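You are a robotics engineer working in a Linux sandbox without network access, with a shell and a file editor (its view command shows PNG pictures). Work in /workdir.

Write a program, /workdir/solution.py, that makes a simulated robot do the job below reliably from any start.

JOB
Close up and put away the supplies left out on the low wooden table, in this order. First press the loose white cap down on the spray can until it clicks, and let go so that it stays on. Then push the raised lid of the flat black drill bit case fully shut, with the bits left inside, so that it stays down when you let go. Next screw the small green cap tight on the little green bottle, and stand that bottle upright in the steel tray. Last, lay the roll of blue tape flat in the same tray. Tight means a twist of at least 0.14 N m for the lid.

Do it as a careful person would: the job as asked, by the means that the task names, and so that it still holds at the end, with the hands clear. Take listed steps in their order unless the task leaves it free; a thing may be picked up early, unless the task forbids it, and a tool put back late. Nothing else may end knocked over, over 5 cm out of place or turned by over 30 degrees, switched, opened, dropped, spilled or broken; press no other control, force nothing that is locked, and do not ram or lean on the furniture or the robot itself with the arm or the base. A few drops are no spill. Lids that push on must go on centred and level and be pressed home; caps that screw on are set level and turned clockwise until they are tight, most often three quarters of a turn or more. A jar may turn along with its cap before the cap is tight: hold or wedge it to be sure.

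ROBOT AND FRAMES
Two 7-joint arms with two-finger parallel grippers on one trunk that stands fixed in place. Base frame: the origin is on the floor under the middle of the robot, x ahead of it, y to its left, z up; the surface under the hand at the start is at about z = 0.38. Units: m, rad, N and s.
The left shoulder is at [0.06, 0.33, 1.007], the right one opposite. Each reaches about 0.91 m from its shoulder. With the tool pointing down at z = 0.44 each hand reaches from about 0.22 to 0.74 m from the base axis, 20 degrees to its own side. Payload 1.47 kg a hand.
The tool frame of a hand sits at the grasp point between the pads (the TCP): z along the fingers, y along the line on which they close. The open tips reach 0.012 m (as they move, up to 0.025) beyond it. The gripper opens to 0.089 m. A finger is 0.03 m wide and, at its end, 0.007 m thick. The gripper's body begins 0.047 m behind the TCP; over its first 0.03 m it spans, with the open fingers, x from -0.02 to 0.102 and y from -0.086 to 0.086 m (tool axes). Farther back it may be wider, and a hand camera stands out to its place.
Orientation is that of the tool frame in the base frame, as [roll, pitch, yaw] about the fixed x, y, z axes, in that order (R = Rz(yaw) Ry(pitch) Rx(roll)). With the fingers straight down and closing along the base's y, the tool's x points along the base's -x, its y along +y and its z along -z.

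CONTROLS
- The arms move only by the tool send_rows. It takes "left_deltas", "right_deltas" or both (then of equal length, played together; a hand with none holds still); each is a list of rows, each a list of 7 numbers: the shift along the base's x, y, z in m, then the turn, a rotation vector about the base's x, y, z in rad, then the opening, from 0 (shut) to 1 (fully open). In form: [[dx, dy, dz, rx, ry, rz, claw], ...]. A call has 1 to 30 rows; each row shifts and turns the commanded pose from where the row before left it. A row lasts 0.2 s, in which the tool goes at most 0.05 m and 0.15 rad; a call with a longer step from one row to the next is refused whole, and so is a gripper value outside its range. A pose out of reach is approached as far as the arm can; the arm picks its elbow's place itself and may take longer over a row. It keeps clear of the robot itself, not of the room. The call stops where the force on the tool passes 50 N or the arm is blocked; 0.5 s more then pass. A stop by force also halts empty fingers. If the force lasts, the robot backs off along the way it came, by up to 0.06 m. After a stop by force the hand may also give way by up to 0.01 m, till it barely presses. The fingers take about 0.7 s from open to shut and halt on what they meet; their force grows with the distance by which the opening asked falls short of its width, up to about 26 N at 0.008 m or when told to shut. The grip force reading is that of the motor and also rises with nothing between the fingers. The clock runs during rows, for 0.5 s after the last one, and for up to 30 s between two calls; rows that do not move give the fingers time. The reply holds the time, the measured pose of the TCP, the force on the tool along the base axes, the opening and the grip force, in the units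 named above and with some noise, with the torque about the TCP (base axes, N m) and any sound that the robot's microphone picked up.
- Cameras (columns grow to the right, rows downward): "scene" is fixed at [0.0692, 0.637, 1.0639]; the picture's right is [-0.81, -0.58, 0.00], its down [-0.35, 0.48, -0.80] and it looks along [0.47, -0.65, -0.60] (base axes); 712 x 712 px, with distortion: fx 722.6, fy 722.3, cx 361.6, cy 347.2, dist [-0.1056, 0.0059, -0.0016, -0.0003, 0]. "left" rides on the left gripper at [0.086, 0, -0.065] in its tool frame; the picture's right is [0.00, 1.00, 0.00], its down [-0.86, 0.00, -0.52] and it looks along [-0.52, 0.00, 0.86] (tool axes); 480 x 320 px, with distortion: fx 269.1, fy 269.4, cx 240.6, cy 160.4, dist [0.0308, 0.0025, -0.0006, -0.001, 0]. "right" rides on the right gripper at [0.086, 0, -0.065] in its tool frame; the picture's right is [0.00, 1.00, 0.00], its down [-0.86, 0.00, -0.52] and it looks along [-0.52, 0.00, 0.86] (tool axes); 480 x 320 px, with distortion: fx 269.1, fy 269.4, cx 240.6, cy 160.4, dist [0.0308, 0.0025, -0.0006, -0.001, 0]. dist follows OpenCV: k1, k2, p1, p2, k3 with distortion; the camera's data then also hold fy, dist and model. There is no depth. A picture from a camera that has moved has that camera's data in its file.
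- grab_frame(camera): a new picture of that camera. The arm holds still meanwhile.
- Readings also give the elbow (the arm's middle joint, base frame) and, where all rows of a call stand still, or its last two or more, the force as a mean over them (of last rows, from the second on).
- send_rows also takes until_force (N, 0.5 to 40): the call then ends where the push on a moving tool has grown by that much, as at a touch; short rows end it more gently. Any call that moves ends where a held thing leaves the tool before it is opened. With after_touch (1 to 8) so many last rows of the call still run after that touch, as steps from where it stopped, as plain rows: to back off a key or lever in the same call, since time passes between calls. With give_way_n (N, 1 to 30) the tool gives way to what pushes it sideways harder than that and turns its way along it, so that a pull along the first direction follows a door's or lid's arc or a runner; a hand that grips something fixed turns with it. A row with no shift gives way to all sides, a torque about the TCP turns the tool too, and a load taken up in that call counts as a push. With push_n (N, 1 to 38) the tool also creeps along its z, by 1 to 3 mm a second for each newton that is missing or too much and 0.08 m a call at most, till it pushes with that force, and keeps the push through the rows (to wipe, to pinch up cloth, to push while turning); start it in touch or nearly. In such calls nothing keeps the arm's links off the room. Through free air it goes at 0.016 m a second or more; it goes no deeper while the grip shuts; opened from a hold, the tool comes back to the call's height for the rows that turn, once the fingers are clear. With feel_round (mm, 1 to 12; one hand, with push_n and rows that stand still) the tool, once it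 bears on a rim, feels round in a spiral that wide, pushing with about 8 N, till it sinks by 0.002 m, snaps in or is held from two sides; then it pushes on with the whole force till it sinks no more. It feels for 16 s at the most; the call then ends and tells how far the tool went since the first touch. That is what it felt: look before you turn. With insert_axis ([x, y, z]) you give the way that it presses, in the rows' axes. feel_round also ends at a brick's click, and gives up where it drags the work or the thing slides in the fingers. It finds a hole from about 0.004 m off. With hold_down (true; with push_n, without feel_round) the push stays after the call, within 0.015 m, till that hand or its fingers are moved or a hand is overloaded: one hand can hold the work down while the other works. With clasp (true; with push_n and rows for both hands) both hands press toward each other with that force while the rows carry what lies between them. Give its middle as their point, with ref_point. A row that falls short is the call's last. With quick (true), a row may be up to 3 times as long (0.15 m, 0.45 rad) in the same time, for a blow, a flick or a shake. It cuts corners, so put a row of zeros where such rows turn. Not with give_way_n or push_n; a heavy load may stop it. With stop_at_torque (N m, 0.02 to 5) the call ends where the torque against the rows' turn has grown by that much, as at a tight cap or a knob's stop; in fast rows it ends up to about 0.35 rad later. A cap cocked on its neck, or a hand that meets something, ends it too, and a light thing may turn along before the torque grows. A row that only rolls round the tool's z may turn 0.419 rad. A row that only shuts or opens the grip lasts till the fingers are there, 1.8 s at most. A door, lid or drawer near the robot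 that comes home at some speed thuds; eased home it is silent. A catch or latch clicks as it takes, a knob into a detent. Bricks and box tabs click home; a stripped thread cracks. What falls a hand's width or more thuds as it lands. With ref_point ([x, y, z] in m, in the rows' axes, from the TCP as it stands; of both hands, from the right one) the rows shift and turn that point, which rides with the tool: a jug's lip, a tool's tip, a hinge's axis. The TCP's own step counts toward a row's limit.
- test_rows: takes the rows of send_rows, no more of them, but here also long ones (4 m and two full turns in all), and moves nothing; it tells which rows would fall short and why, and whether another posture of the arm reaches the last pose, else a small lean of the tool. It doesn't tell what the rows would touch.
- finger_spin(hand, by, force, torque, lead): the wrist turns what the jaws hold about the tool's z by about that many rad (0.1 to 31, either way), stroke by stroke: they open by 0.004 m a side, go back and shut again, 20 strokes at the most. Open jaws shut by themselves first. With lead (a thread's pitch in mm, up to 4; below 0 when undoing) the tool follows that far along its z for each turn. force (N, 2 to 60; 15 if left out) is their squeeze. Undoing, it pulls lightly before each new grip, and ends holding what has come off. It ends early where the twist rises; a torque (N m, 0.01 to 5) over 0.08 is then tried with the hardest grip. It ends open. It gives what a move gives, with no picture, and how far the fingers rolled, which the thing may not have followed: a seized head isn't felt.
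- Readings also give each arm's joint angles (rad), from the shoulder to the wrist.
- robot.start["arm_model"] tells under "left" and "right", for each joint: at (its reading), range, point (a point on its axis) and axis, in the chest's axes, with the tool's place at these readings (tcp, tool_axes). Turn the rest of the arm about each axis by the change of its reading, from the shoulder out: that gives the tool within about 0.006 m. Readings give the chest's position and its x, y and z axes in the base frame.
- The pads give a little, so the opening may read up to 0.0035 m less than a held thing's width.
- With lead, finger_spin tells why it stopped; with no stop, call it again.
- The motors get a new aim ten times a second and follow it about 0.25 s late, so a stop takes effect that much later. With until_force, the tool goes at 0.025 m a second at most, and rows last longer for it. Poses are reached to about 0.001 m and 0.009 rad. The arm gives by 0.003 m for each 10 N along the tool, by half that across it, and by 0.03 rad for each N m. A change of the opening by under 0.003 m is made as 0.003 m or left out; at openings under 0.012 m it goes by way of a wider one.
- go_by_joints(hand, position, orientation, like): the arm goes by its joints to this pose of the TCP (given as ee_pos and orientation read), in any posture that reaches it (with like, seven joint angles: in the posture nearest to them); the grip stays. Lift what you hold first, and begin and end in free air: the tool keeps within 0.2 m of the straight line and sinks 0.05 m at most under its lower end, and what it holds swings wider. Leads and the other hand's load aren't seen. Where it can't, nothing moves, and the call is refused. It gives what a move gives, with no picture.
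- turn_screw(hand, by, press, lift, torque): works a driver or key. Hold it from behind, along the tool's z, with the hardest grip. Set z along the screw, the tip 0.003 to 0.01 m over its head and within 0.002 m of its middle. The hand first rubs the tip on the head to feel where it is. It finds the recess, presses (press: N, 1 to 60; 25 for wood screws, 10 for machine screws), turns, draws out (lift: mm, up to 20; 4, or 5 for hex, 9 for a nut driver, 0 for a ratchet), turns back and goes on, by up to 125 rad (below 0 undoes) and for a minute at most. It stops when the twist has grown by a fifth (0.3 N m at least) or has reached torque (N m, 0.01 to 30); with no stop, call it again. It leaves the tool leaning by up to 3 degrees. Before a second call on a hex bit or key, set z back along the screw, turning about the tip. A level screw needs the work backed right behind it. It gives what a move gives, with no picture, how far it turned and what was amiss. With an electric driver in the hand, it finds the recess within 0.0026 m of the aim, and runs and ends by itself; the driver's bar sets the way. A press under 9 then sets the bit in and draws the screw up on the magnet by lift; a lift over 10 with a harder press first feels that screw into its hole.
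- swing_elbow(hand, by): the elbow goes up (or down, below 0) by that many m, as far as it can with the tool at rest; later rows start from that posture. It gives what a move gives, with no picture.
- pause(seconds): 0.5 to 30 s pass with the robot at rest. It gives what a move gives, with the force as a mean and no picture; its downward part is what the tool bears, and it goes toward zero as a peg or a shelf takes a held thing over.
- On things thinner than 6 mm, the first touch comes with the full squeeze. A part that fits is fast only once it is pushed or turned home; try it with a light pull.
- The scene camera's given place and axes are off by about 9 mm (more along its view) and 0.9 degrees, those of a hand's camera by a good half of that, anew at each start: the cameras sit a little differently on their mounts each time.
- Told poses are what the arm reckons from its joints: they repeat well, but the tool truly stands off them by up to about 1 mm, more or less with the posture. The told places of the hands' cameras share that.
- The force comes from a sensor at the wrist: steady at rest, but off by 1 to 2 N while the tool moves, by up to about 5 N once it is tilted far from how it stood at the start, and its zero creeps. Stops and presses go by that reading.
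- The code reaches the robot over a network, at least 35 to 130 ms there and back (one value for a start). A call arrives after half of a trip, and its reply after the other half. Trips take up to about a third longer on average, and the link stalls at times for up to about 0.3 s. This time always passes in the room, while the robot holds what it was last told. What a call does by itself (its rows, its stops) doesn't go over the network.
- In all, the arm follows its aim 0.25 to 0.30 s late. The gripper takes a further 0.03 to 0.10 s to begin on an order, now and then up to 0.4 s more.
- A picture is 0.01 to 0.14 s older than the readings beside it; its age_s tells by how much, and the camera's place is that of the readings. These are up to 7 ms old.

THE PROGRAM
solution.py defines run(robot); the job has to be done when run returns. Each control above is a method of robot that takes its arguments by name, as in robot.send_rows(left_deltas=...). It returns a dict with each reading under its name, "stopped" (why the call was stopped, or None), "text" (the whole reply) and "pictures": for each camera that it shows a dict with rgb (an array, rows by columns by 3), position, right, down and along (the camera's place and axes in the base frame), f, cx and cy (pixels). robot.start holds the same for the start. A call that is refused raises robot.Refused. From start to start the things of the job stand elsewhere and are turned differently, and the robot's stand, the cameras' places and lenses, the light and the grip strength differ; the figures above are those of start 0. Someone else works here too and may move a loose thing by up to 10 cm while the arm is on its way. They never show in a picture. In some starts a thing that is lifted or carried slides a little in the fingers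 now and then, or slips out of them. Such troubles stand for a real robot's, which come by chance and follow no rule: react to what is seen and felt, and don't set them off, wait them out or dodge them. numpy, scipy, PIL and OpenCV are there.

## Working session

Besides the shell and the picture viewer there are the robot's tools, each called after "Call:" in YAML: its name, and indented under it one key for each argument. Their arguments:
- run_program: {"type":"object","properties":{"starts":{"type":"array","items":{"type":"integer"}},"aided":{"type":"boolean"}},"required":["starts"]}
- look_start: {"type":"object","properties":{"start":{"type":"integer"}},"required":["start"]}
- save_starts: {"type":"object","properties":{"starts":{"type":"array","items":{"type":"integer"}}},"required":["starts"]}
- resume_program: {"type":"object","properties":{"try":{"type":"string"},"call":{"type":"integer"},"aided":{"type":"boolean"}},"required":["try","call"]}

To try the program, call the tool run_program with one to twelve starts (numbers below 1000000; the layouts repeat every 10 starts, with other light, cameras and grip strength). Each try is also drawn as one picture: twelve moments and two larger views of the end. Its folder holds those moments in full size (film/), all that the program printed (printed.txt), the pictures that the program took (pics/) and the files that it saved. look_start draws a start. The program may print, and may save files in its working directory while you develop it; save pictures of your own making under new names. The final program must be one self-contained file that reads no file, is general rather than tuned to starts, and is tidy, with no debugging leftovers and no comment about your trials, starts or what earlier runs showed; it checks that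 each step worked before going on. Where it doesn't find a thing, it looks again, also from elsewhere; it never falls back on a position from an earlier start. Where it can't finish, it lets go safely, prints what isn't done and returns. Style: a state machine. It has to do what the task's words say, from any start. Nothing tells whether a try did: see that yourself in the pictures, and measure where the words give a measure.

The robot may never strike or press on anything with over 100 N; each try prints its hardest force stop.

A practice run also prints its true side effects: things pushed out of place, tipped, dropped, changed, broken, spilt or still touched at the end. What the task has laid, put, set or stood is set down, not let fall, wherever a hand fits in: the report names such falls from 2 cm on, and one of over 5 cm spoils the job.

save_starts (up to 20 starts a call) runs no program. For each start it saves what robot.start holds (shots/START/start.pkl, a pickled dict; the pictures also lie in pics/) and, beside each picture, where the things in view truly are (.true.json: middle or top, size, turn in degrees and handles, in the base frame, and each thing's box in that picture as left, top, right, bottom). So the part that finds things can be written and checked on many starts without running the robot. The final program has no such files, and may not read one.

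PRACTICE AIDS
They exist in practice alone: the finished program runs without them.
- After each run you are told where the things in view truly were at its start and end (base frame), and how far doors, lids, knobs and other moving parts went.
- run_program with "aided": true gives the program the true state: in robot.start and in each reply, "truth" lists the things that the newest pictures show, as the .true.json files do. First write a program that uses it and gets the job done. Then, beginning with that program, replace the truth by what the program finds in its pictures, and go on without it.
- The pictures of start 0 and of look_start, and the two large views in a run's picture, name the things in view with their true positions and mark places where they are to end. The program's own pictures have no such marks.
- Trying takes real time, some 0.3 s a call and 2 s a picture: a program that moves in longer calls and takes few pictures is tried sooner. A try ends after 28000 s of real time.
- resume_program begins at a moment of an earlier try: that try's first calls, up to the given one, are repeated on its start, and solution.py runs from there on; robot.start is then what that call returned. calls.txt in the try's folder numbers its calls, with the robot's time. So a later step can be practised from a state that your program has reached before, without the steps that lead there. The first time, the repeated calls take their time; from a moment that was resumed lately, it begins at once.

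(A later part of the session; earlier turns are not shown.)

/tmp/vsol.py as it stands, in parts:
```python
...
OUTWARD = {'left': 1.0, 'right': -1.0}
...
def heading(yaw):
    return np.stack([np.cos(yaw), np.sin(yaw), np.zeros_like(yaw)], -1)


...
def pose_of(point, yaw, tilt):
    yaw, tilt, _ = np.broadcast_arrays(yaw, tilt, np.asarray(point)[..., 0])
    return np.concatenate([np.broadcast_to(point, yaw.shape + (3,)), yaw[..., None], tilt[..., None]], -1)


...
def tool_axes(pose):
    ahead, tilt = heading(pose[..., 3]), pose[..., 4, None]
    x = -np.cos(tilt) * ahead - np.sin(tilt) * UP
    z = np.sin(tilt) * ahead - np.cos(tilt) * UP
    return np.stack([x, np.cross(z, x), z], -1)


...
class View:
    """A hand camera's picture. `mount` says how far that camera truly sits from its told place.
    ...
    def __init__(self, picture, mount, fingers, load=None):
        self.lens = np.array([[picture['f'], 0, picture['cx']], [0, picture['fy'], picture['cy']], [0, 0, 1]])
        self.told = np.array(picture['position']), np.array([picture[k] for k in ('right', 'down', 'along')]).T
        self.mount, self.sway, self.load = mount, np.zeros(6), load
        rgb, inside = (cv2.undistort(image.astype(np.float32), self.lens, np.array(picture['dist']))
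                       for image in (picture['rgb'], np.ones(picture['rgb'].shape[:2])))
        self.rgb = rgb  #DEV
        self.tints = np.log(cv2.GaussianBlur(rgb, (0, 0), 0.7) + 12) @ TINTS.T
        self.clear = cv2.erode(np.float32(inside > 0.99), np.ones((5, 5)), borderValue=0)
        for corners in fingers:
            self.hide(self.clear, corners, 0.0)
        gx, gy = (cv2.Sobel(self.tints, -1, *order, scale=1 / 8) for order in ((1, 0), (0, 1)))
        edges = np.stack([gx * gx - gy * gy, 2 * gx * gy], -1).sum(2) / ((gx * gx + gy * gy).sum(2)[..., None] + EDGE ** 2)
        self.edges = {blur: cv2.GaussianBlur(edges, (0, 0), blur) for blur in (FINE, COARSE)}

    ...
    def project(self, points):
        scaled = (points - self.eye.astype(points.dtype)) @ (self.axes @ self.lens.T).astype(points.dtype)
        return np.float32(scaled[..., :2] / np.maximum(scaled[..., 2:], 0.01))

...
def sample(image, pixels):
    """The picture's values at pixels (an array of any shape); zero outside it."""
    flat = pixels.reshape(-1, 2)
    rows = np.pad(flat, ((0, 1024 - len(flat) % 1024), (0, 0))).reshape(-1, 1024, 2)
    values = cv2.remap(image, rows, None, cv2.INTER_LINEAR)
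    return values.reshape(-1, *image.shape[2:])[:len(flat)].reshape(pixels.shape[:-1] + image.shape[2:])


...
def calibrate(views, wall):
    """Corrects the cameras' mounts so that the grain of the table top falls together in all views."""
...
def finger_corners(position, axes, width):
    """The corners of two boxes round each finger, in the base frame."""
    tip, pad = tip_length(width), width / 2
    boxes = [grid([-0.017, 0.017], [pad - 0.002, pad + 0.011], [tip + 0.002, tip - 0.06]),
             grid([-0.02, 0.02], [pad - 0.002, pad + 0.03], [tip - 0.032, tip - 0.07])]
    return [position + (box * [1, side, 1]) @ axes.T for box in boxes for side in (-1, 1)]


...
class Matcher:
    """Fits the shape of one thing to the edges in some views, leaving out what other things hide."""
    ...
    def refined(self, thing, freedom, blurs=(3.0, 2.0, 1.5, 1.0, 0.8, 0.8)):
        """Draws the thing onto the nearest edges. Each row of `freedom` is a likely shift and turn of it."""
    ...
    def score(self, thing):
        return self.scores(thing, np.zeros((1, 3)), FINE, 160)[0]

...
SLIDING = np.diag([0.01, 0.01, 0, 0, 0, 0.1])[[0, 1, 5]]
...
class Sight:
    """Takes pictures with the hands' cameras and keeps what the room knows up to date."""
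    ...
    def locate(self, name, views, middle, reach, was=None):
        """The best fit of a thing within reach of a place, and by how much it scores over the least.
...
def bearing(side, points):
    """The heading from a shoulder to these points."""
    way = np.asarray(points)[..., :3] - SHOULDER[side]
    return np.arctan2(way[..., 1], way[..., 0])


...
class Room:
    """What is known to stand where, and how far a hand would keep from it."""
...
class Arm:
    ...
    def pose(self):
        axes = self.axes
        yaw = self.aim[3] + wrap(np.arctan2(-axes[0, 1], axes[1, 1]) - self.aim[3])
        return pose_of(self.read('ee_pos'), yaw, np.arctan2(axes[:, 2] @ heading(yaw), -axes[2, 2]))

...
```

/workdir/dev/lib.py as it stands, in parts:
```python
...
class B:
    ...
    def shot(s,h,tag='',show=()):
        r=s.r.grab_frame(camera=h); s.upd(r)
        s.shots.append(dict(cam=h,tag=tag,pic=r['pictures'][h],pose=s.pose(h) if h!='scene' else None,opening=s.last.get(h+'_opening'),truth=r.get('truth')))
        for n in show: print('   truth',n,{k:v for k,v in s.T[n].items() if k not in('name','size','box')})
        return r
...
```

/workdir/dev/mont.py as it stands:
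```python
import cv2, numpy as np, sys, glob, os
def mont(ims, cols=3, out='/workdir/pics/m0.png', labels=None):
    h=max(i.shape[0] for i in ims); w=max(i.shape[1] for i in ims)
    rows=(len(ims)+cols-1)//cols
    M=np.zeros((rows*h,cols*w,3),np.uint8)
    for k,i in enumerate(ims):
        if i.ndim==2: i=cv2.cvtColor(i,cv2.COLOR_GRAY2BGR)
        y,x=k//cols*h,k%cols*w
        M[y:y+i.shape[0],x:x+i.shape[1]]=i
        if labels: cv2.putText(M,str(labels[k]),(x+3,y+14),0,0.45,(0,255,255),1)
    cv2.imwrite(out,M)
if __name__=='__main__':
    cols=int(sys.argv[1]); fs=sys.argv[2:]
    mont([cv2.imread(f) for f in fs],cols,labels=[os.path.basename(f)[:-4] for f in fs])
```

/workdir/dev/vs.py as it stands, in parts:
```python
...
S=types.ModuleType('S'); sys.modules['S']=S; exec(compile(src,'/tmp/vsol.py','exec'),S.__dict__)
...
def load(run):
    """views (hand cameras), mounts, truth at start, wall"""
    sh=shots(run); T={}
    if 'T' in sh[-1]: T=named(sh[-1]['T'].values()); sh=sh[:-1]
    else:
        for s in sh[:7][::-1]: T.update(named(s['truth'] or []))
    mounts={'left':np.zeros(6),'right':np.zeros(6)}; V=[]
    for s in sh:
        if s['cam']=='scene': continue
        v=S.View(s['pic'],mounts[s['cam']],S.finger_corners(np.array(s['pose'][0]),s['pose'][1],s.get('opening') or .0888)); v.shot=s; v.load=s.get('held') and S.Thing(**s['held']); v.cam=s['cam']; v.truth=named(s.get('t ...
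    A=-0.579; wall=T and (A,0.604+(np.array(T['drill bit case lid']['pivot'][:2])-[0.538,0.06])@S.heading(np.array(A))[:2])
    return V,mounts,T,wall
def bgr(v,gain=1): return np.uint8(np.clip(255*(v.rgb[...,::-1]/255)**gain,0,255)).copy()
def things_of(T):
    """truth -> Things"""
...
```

View /workdir/pics/m0.png

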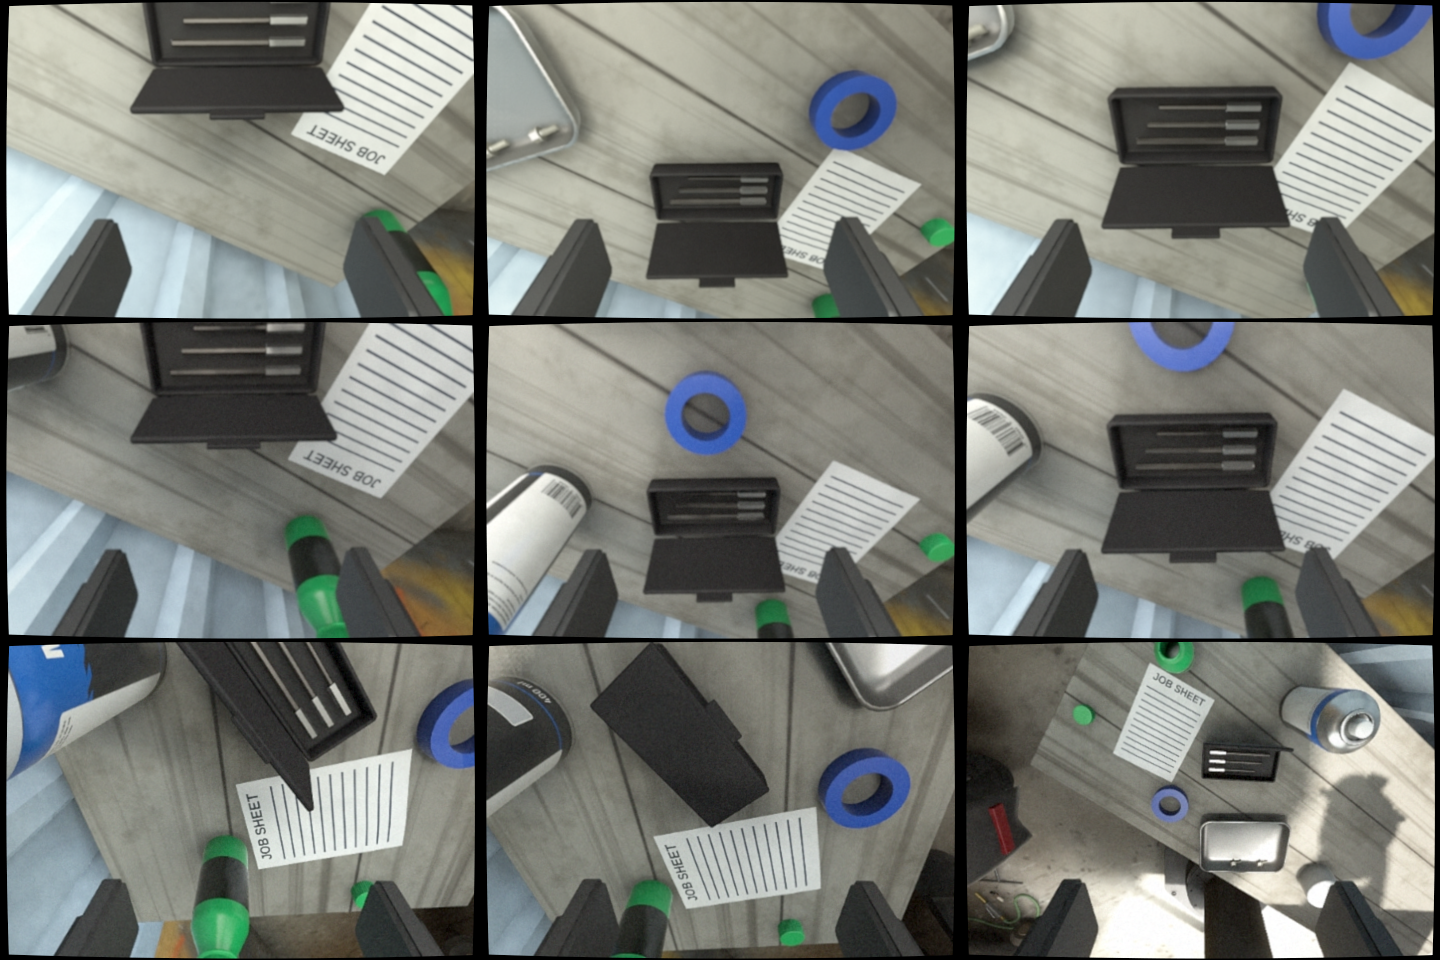

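```bash
cd /workdir/dev && cat v6.py; cat > v14.py <<'E'
from vs import *
from dataclasses import replace
S.report=lambda *a:None
V,M,T,wall=load('026_start52'); V=V[:6]; S.calibrate(V,wall)
room=S.Room(); room.wall=wall; s=S.Sight(None,room); th=things_of(T)
room.things.update({k:th[k] for k in (S.TRAY,S.CAN)})
b=th[S.BOTTLE]
m=S.Matcher(V,[th[S.CAN]])
print('true',m.score(b),m.score(m.refined(b,S.SLIDING[:2])),m.refined(b,S.SLIDING[:2]).at-b.at, [S.Matcher([v],[]).score(b).round(2) for v in V])
f,mg=s.locate(S.BOTTLE,V,(0.45,0),.65); print(f,mg)
mont([bgr(v,.8) for v in V],3)
E
python3 v14.py 2>&1 | tail
```

```text
from vs import *
import multiprocessing as mp
cv2.setNumThreads(1)
def one(r):
    V,M,T,wall=load(r); V=V[2:8] if '022' in r else V[:6]; out=[r[4:]]; S.print=lambda *a: out.append('bolts %s %s'%(np.round(a[1],1),np.round(a[2],2))) if 'bolts' in a[0] else None
    room=S.Room(); sg=S.Sight(None,room); t=time.time(); TH=things_of(T)
    def rp(s,v,b,sc,re): out.append('%s %.2f%s %.1f'%(b.name[:3],sc[0],'/%.2f'%sorted(sc[1:])[-2] if len(sc)>1 else '',1000*S.apart(b.at,TH[b.name].at))+'C'*b.closed)
    S.report=rp
    try: sg.find_wall(V[:2]); sg.survey(V)
    except S.Setback as e: out.append(str(e))
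    flip=np.cos(room.things[S.TRAY].yaw-TH[S.TRAY].yaw)
    return ' '.join(out)+' '+' '.join('%.0f%s'%(b[0]*flip*1000,'' if b[1]*flip>0 else '!') for b in room.bolts)+' %.0fs'%(time.time()-t)
with mp.Pool(2) as P:
    for o in P.imap(one,[f'022_start{k}' for k in range(12)] if len(sys.argv)<2 else sys.argv[1:]): print(o,flush=True)
    calibrate 1711 good 715 median 0.78
    calibrate 1411 good 552 median 0.42
    calibrate 1126 good 563 median 0.32
true 0.36181294511993106 0.386045377428206 [ 0.0044 -0.0024  0.    ] [np.float64(0.52), np.float64(0.0), np.float64(0.0), np.float64(0.0), np.float64(0.0), np.float64(0.0)]
Thing(name='bottle', at=array([0.7244, 0.1848, 0.38  ]), yaw=np.float64(0.0), axis=array([0., 0., 1.]), lid=0.0, closed=True, squeeze=1.0) -0.04812611276395884
```

View /workdir/pics/m0.png

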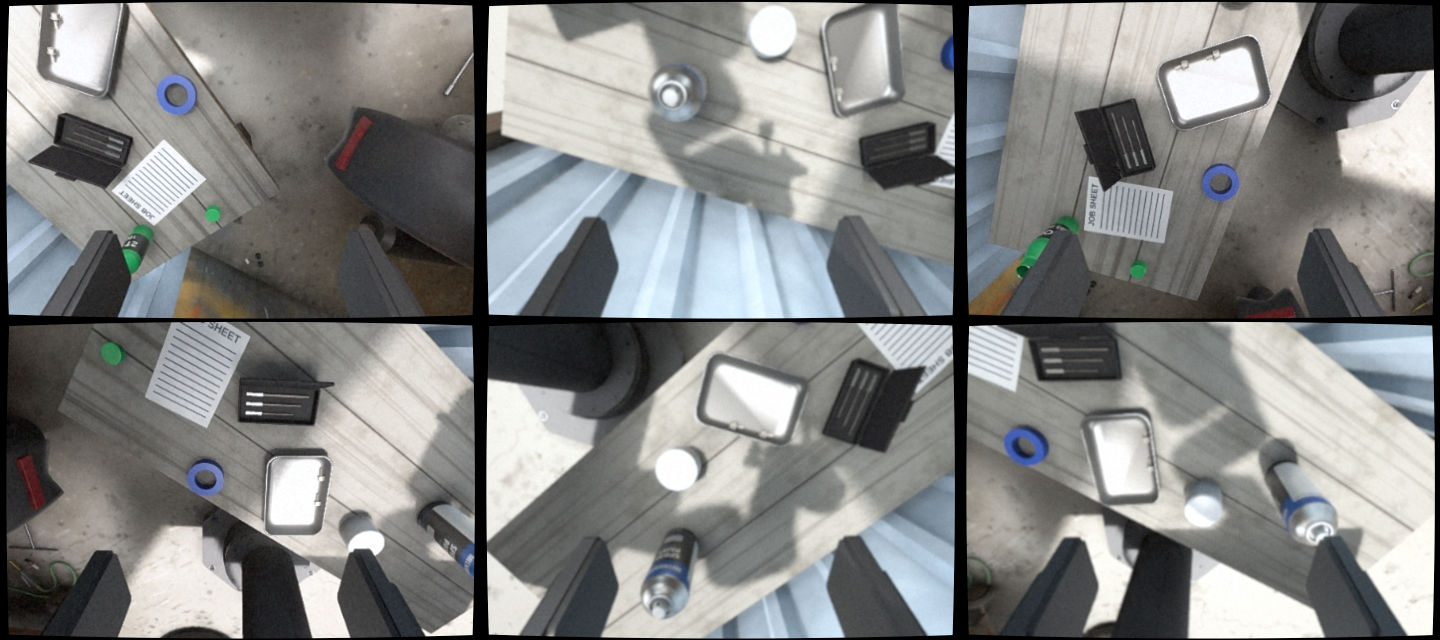

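```bash
cd /workdir/dev && cat > v15.py <<'E'
from vs import *
import copy
def fake(v0,pose):
    A=S.tool_axes(pose); pic=dict(v0.shot['pic']); R0=v0.shot['pose'][1]; p0=np.array(v0.shot['pose'][0])
    pic['position']=pose[:3]+A@(R0.T@(np.array(pic['position'])-p0))
    for k in('right','down','along'): pic[k]=A@R0.T@np.array(pic[k])
    return S.View(pic,np.zeros(6),S.finger_corners(pose[:3],A,.0888))
def cover(V,P,h):
    c=[]
    for v in V:
        pts=P[:,None]+np.array([[x,y,z] for x,y in((.022,0),(-.022,0),(0,.022),(0,-.022)) for z in(0,h/2,h)])
        c.append(S.sample(v.clear,v.project(pts)).mean(1))
    return np.array(c)
ims=[]
for k in range(50,60):
    V,M,T,wall=load(f'026_start{k}'); V=V[:6]; n=S.heading(np.array(wall[0])); t=S.heading(np.array(wall[0]+np.pi/2)); piv=np.array(T['drill bit case lid']['pivot'])
    ss,dd=np.meshgrid(np.arange(.24,-.5,-.02),np.arange(.04,.41,.02)); P=n*(wall[1]-dd.ravel()[:,None])+t*(piv@t+ss.ravel()[:,None])+S.UP*.38
    row=[]
    for extra in eval(sys.argv[1]):
        W=V+[fake(V[0],S.pose_of(np.array([x,y,.74]),S.bearing(side,np.array([x,y,0]))+S.OUTWARD[side]*tw,ti)) for side,x,y,tw,ti in extra]
        c=(cover(W,P,.128)**2).sum(0).reshape(ss.shape)
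        im=cv2.applyColorMap(np.uint8(np.clip(c/3,0,1)*255),cv2.COLORMAP_JET); im=cv2.resize(im,None,fx=6,fy=5,interpolation=0); cv2.putText(im,'%d min %.1f'%(k,c.min()),(60,50),0,.45,(255,255,255)); row.append(cv2.copyMakeBorder(im,2,2,2,2,0))
    ims.append(np.hstack(row))
cv2.imwrite('/workdir/pics/m0.png',np.vstack(ims))
E
python3 v15.py "[[],[('left',.52,.14,0.0,-.15)],[('left',.52,.16,0.3,-.3)],[('left',.56,.14,0.0,-.3)],[('left',.55,.12,0.2,-.25),('right',.35,-.3,0.6,-.2)]]" 2>&1 | tail -3
```

```text
(no output)
```

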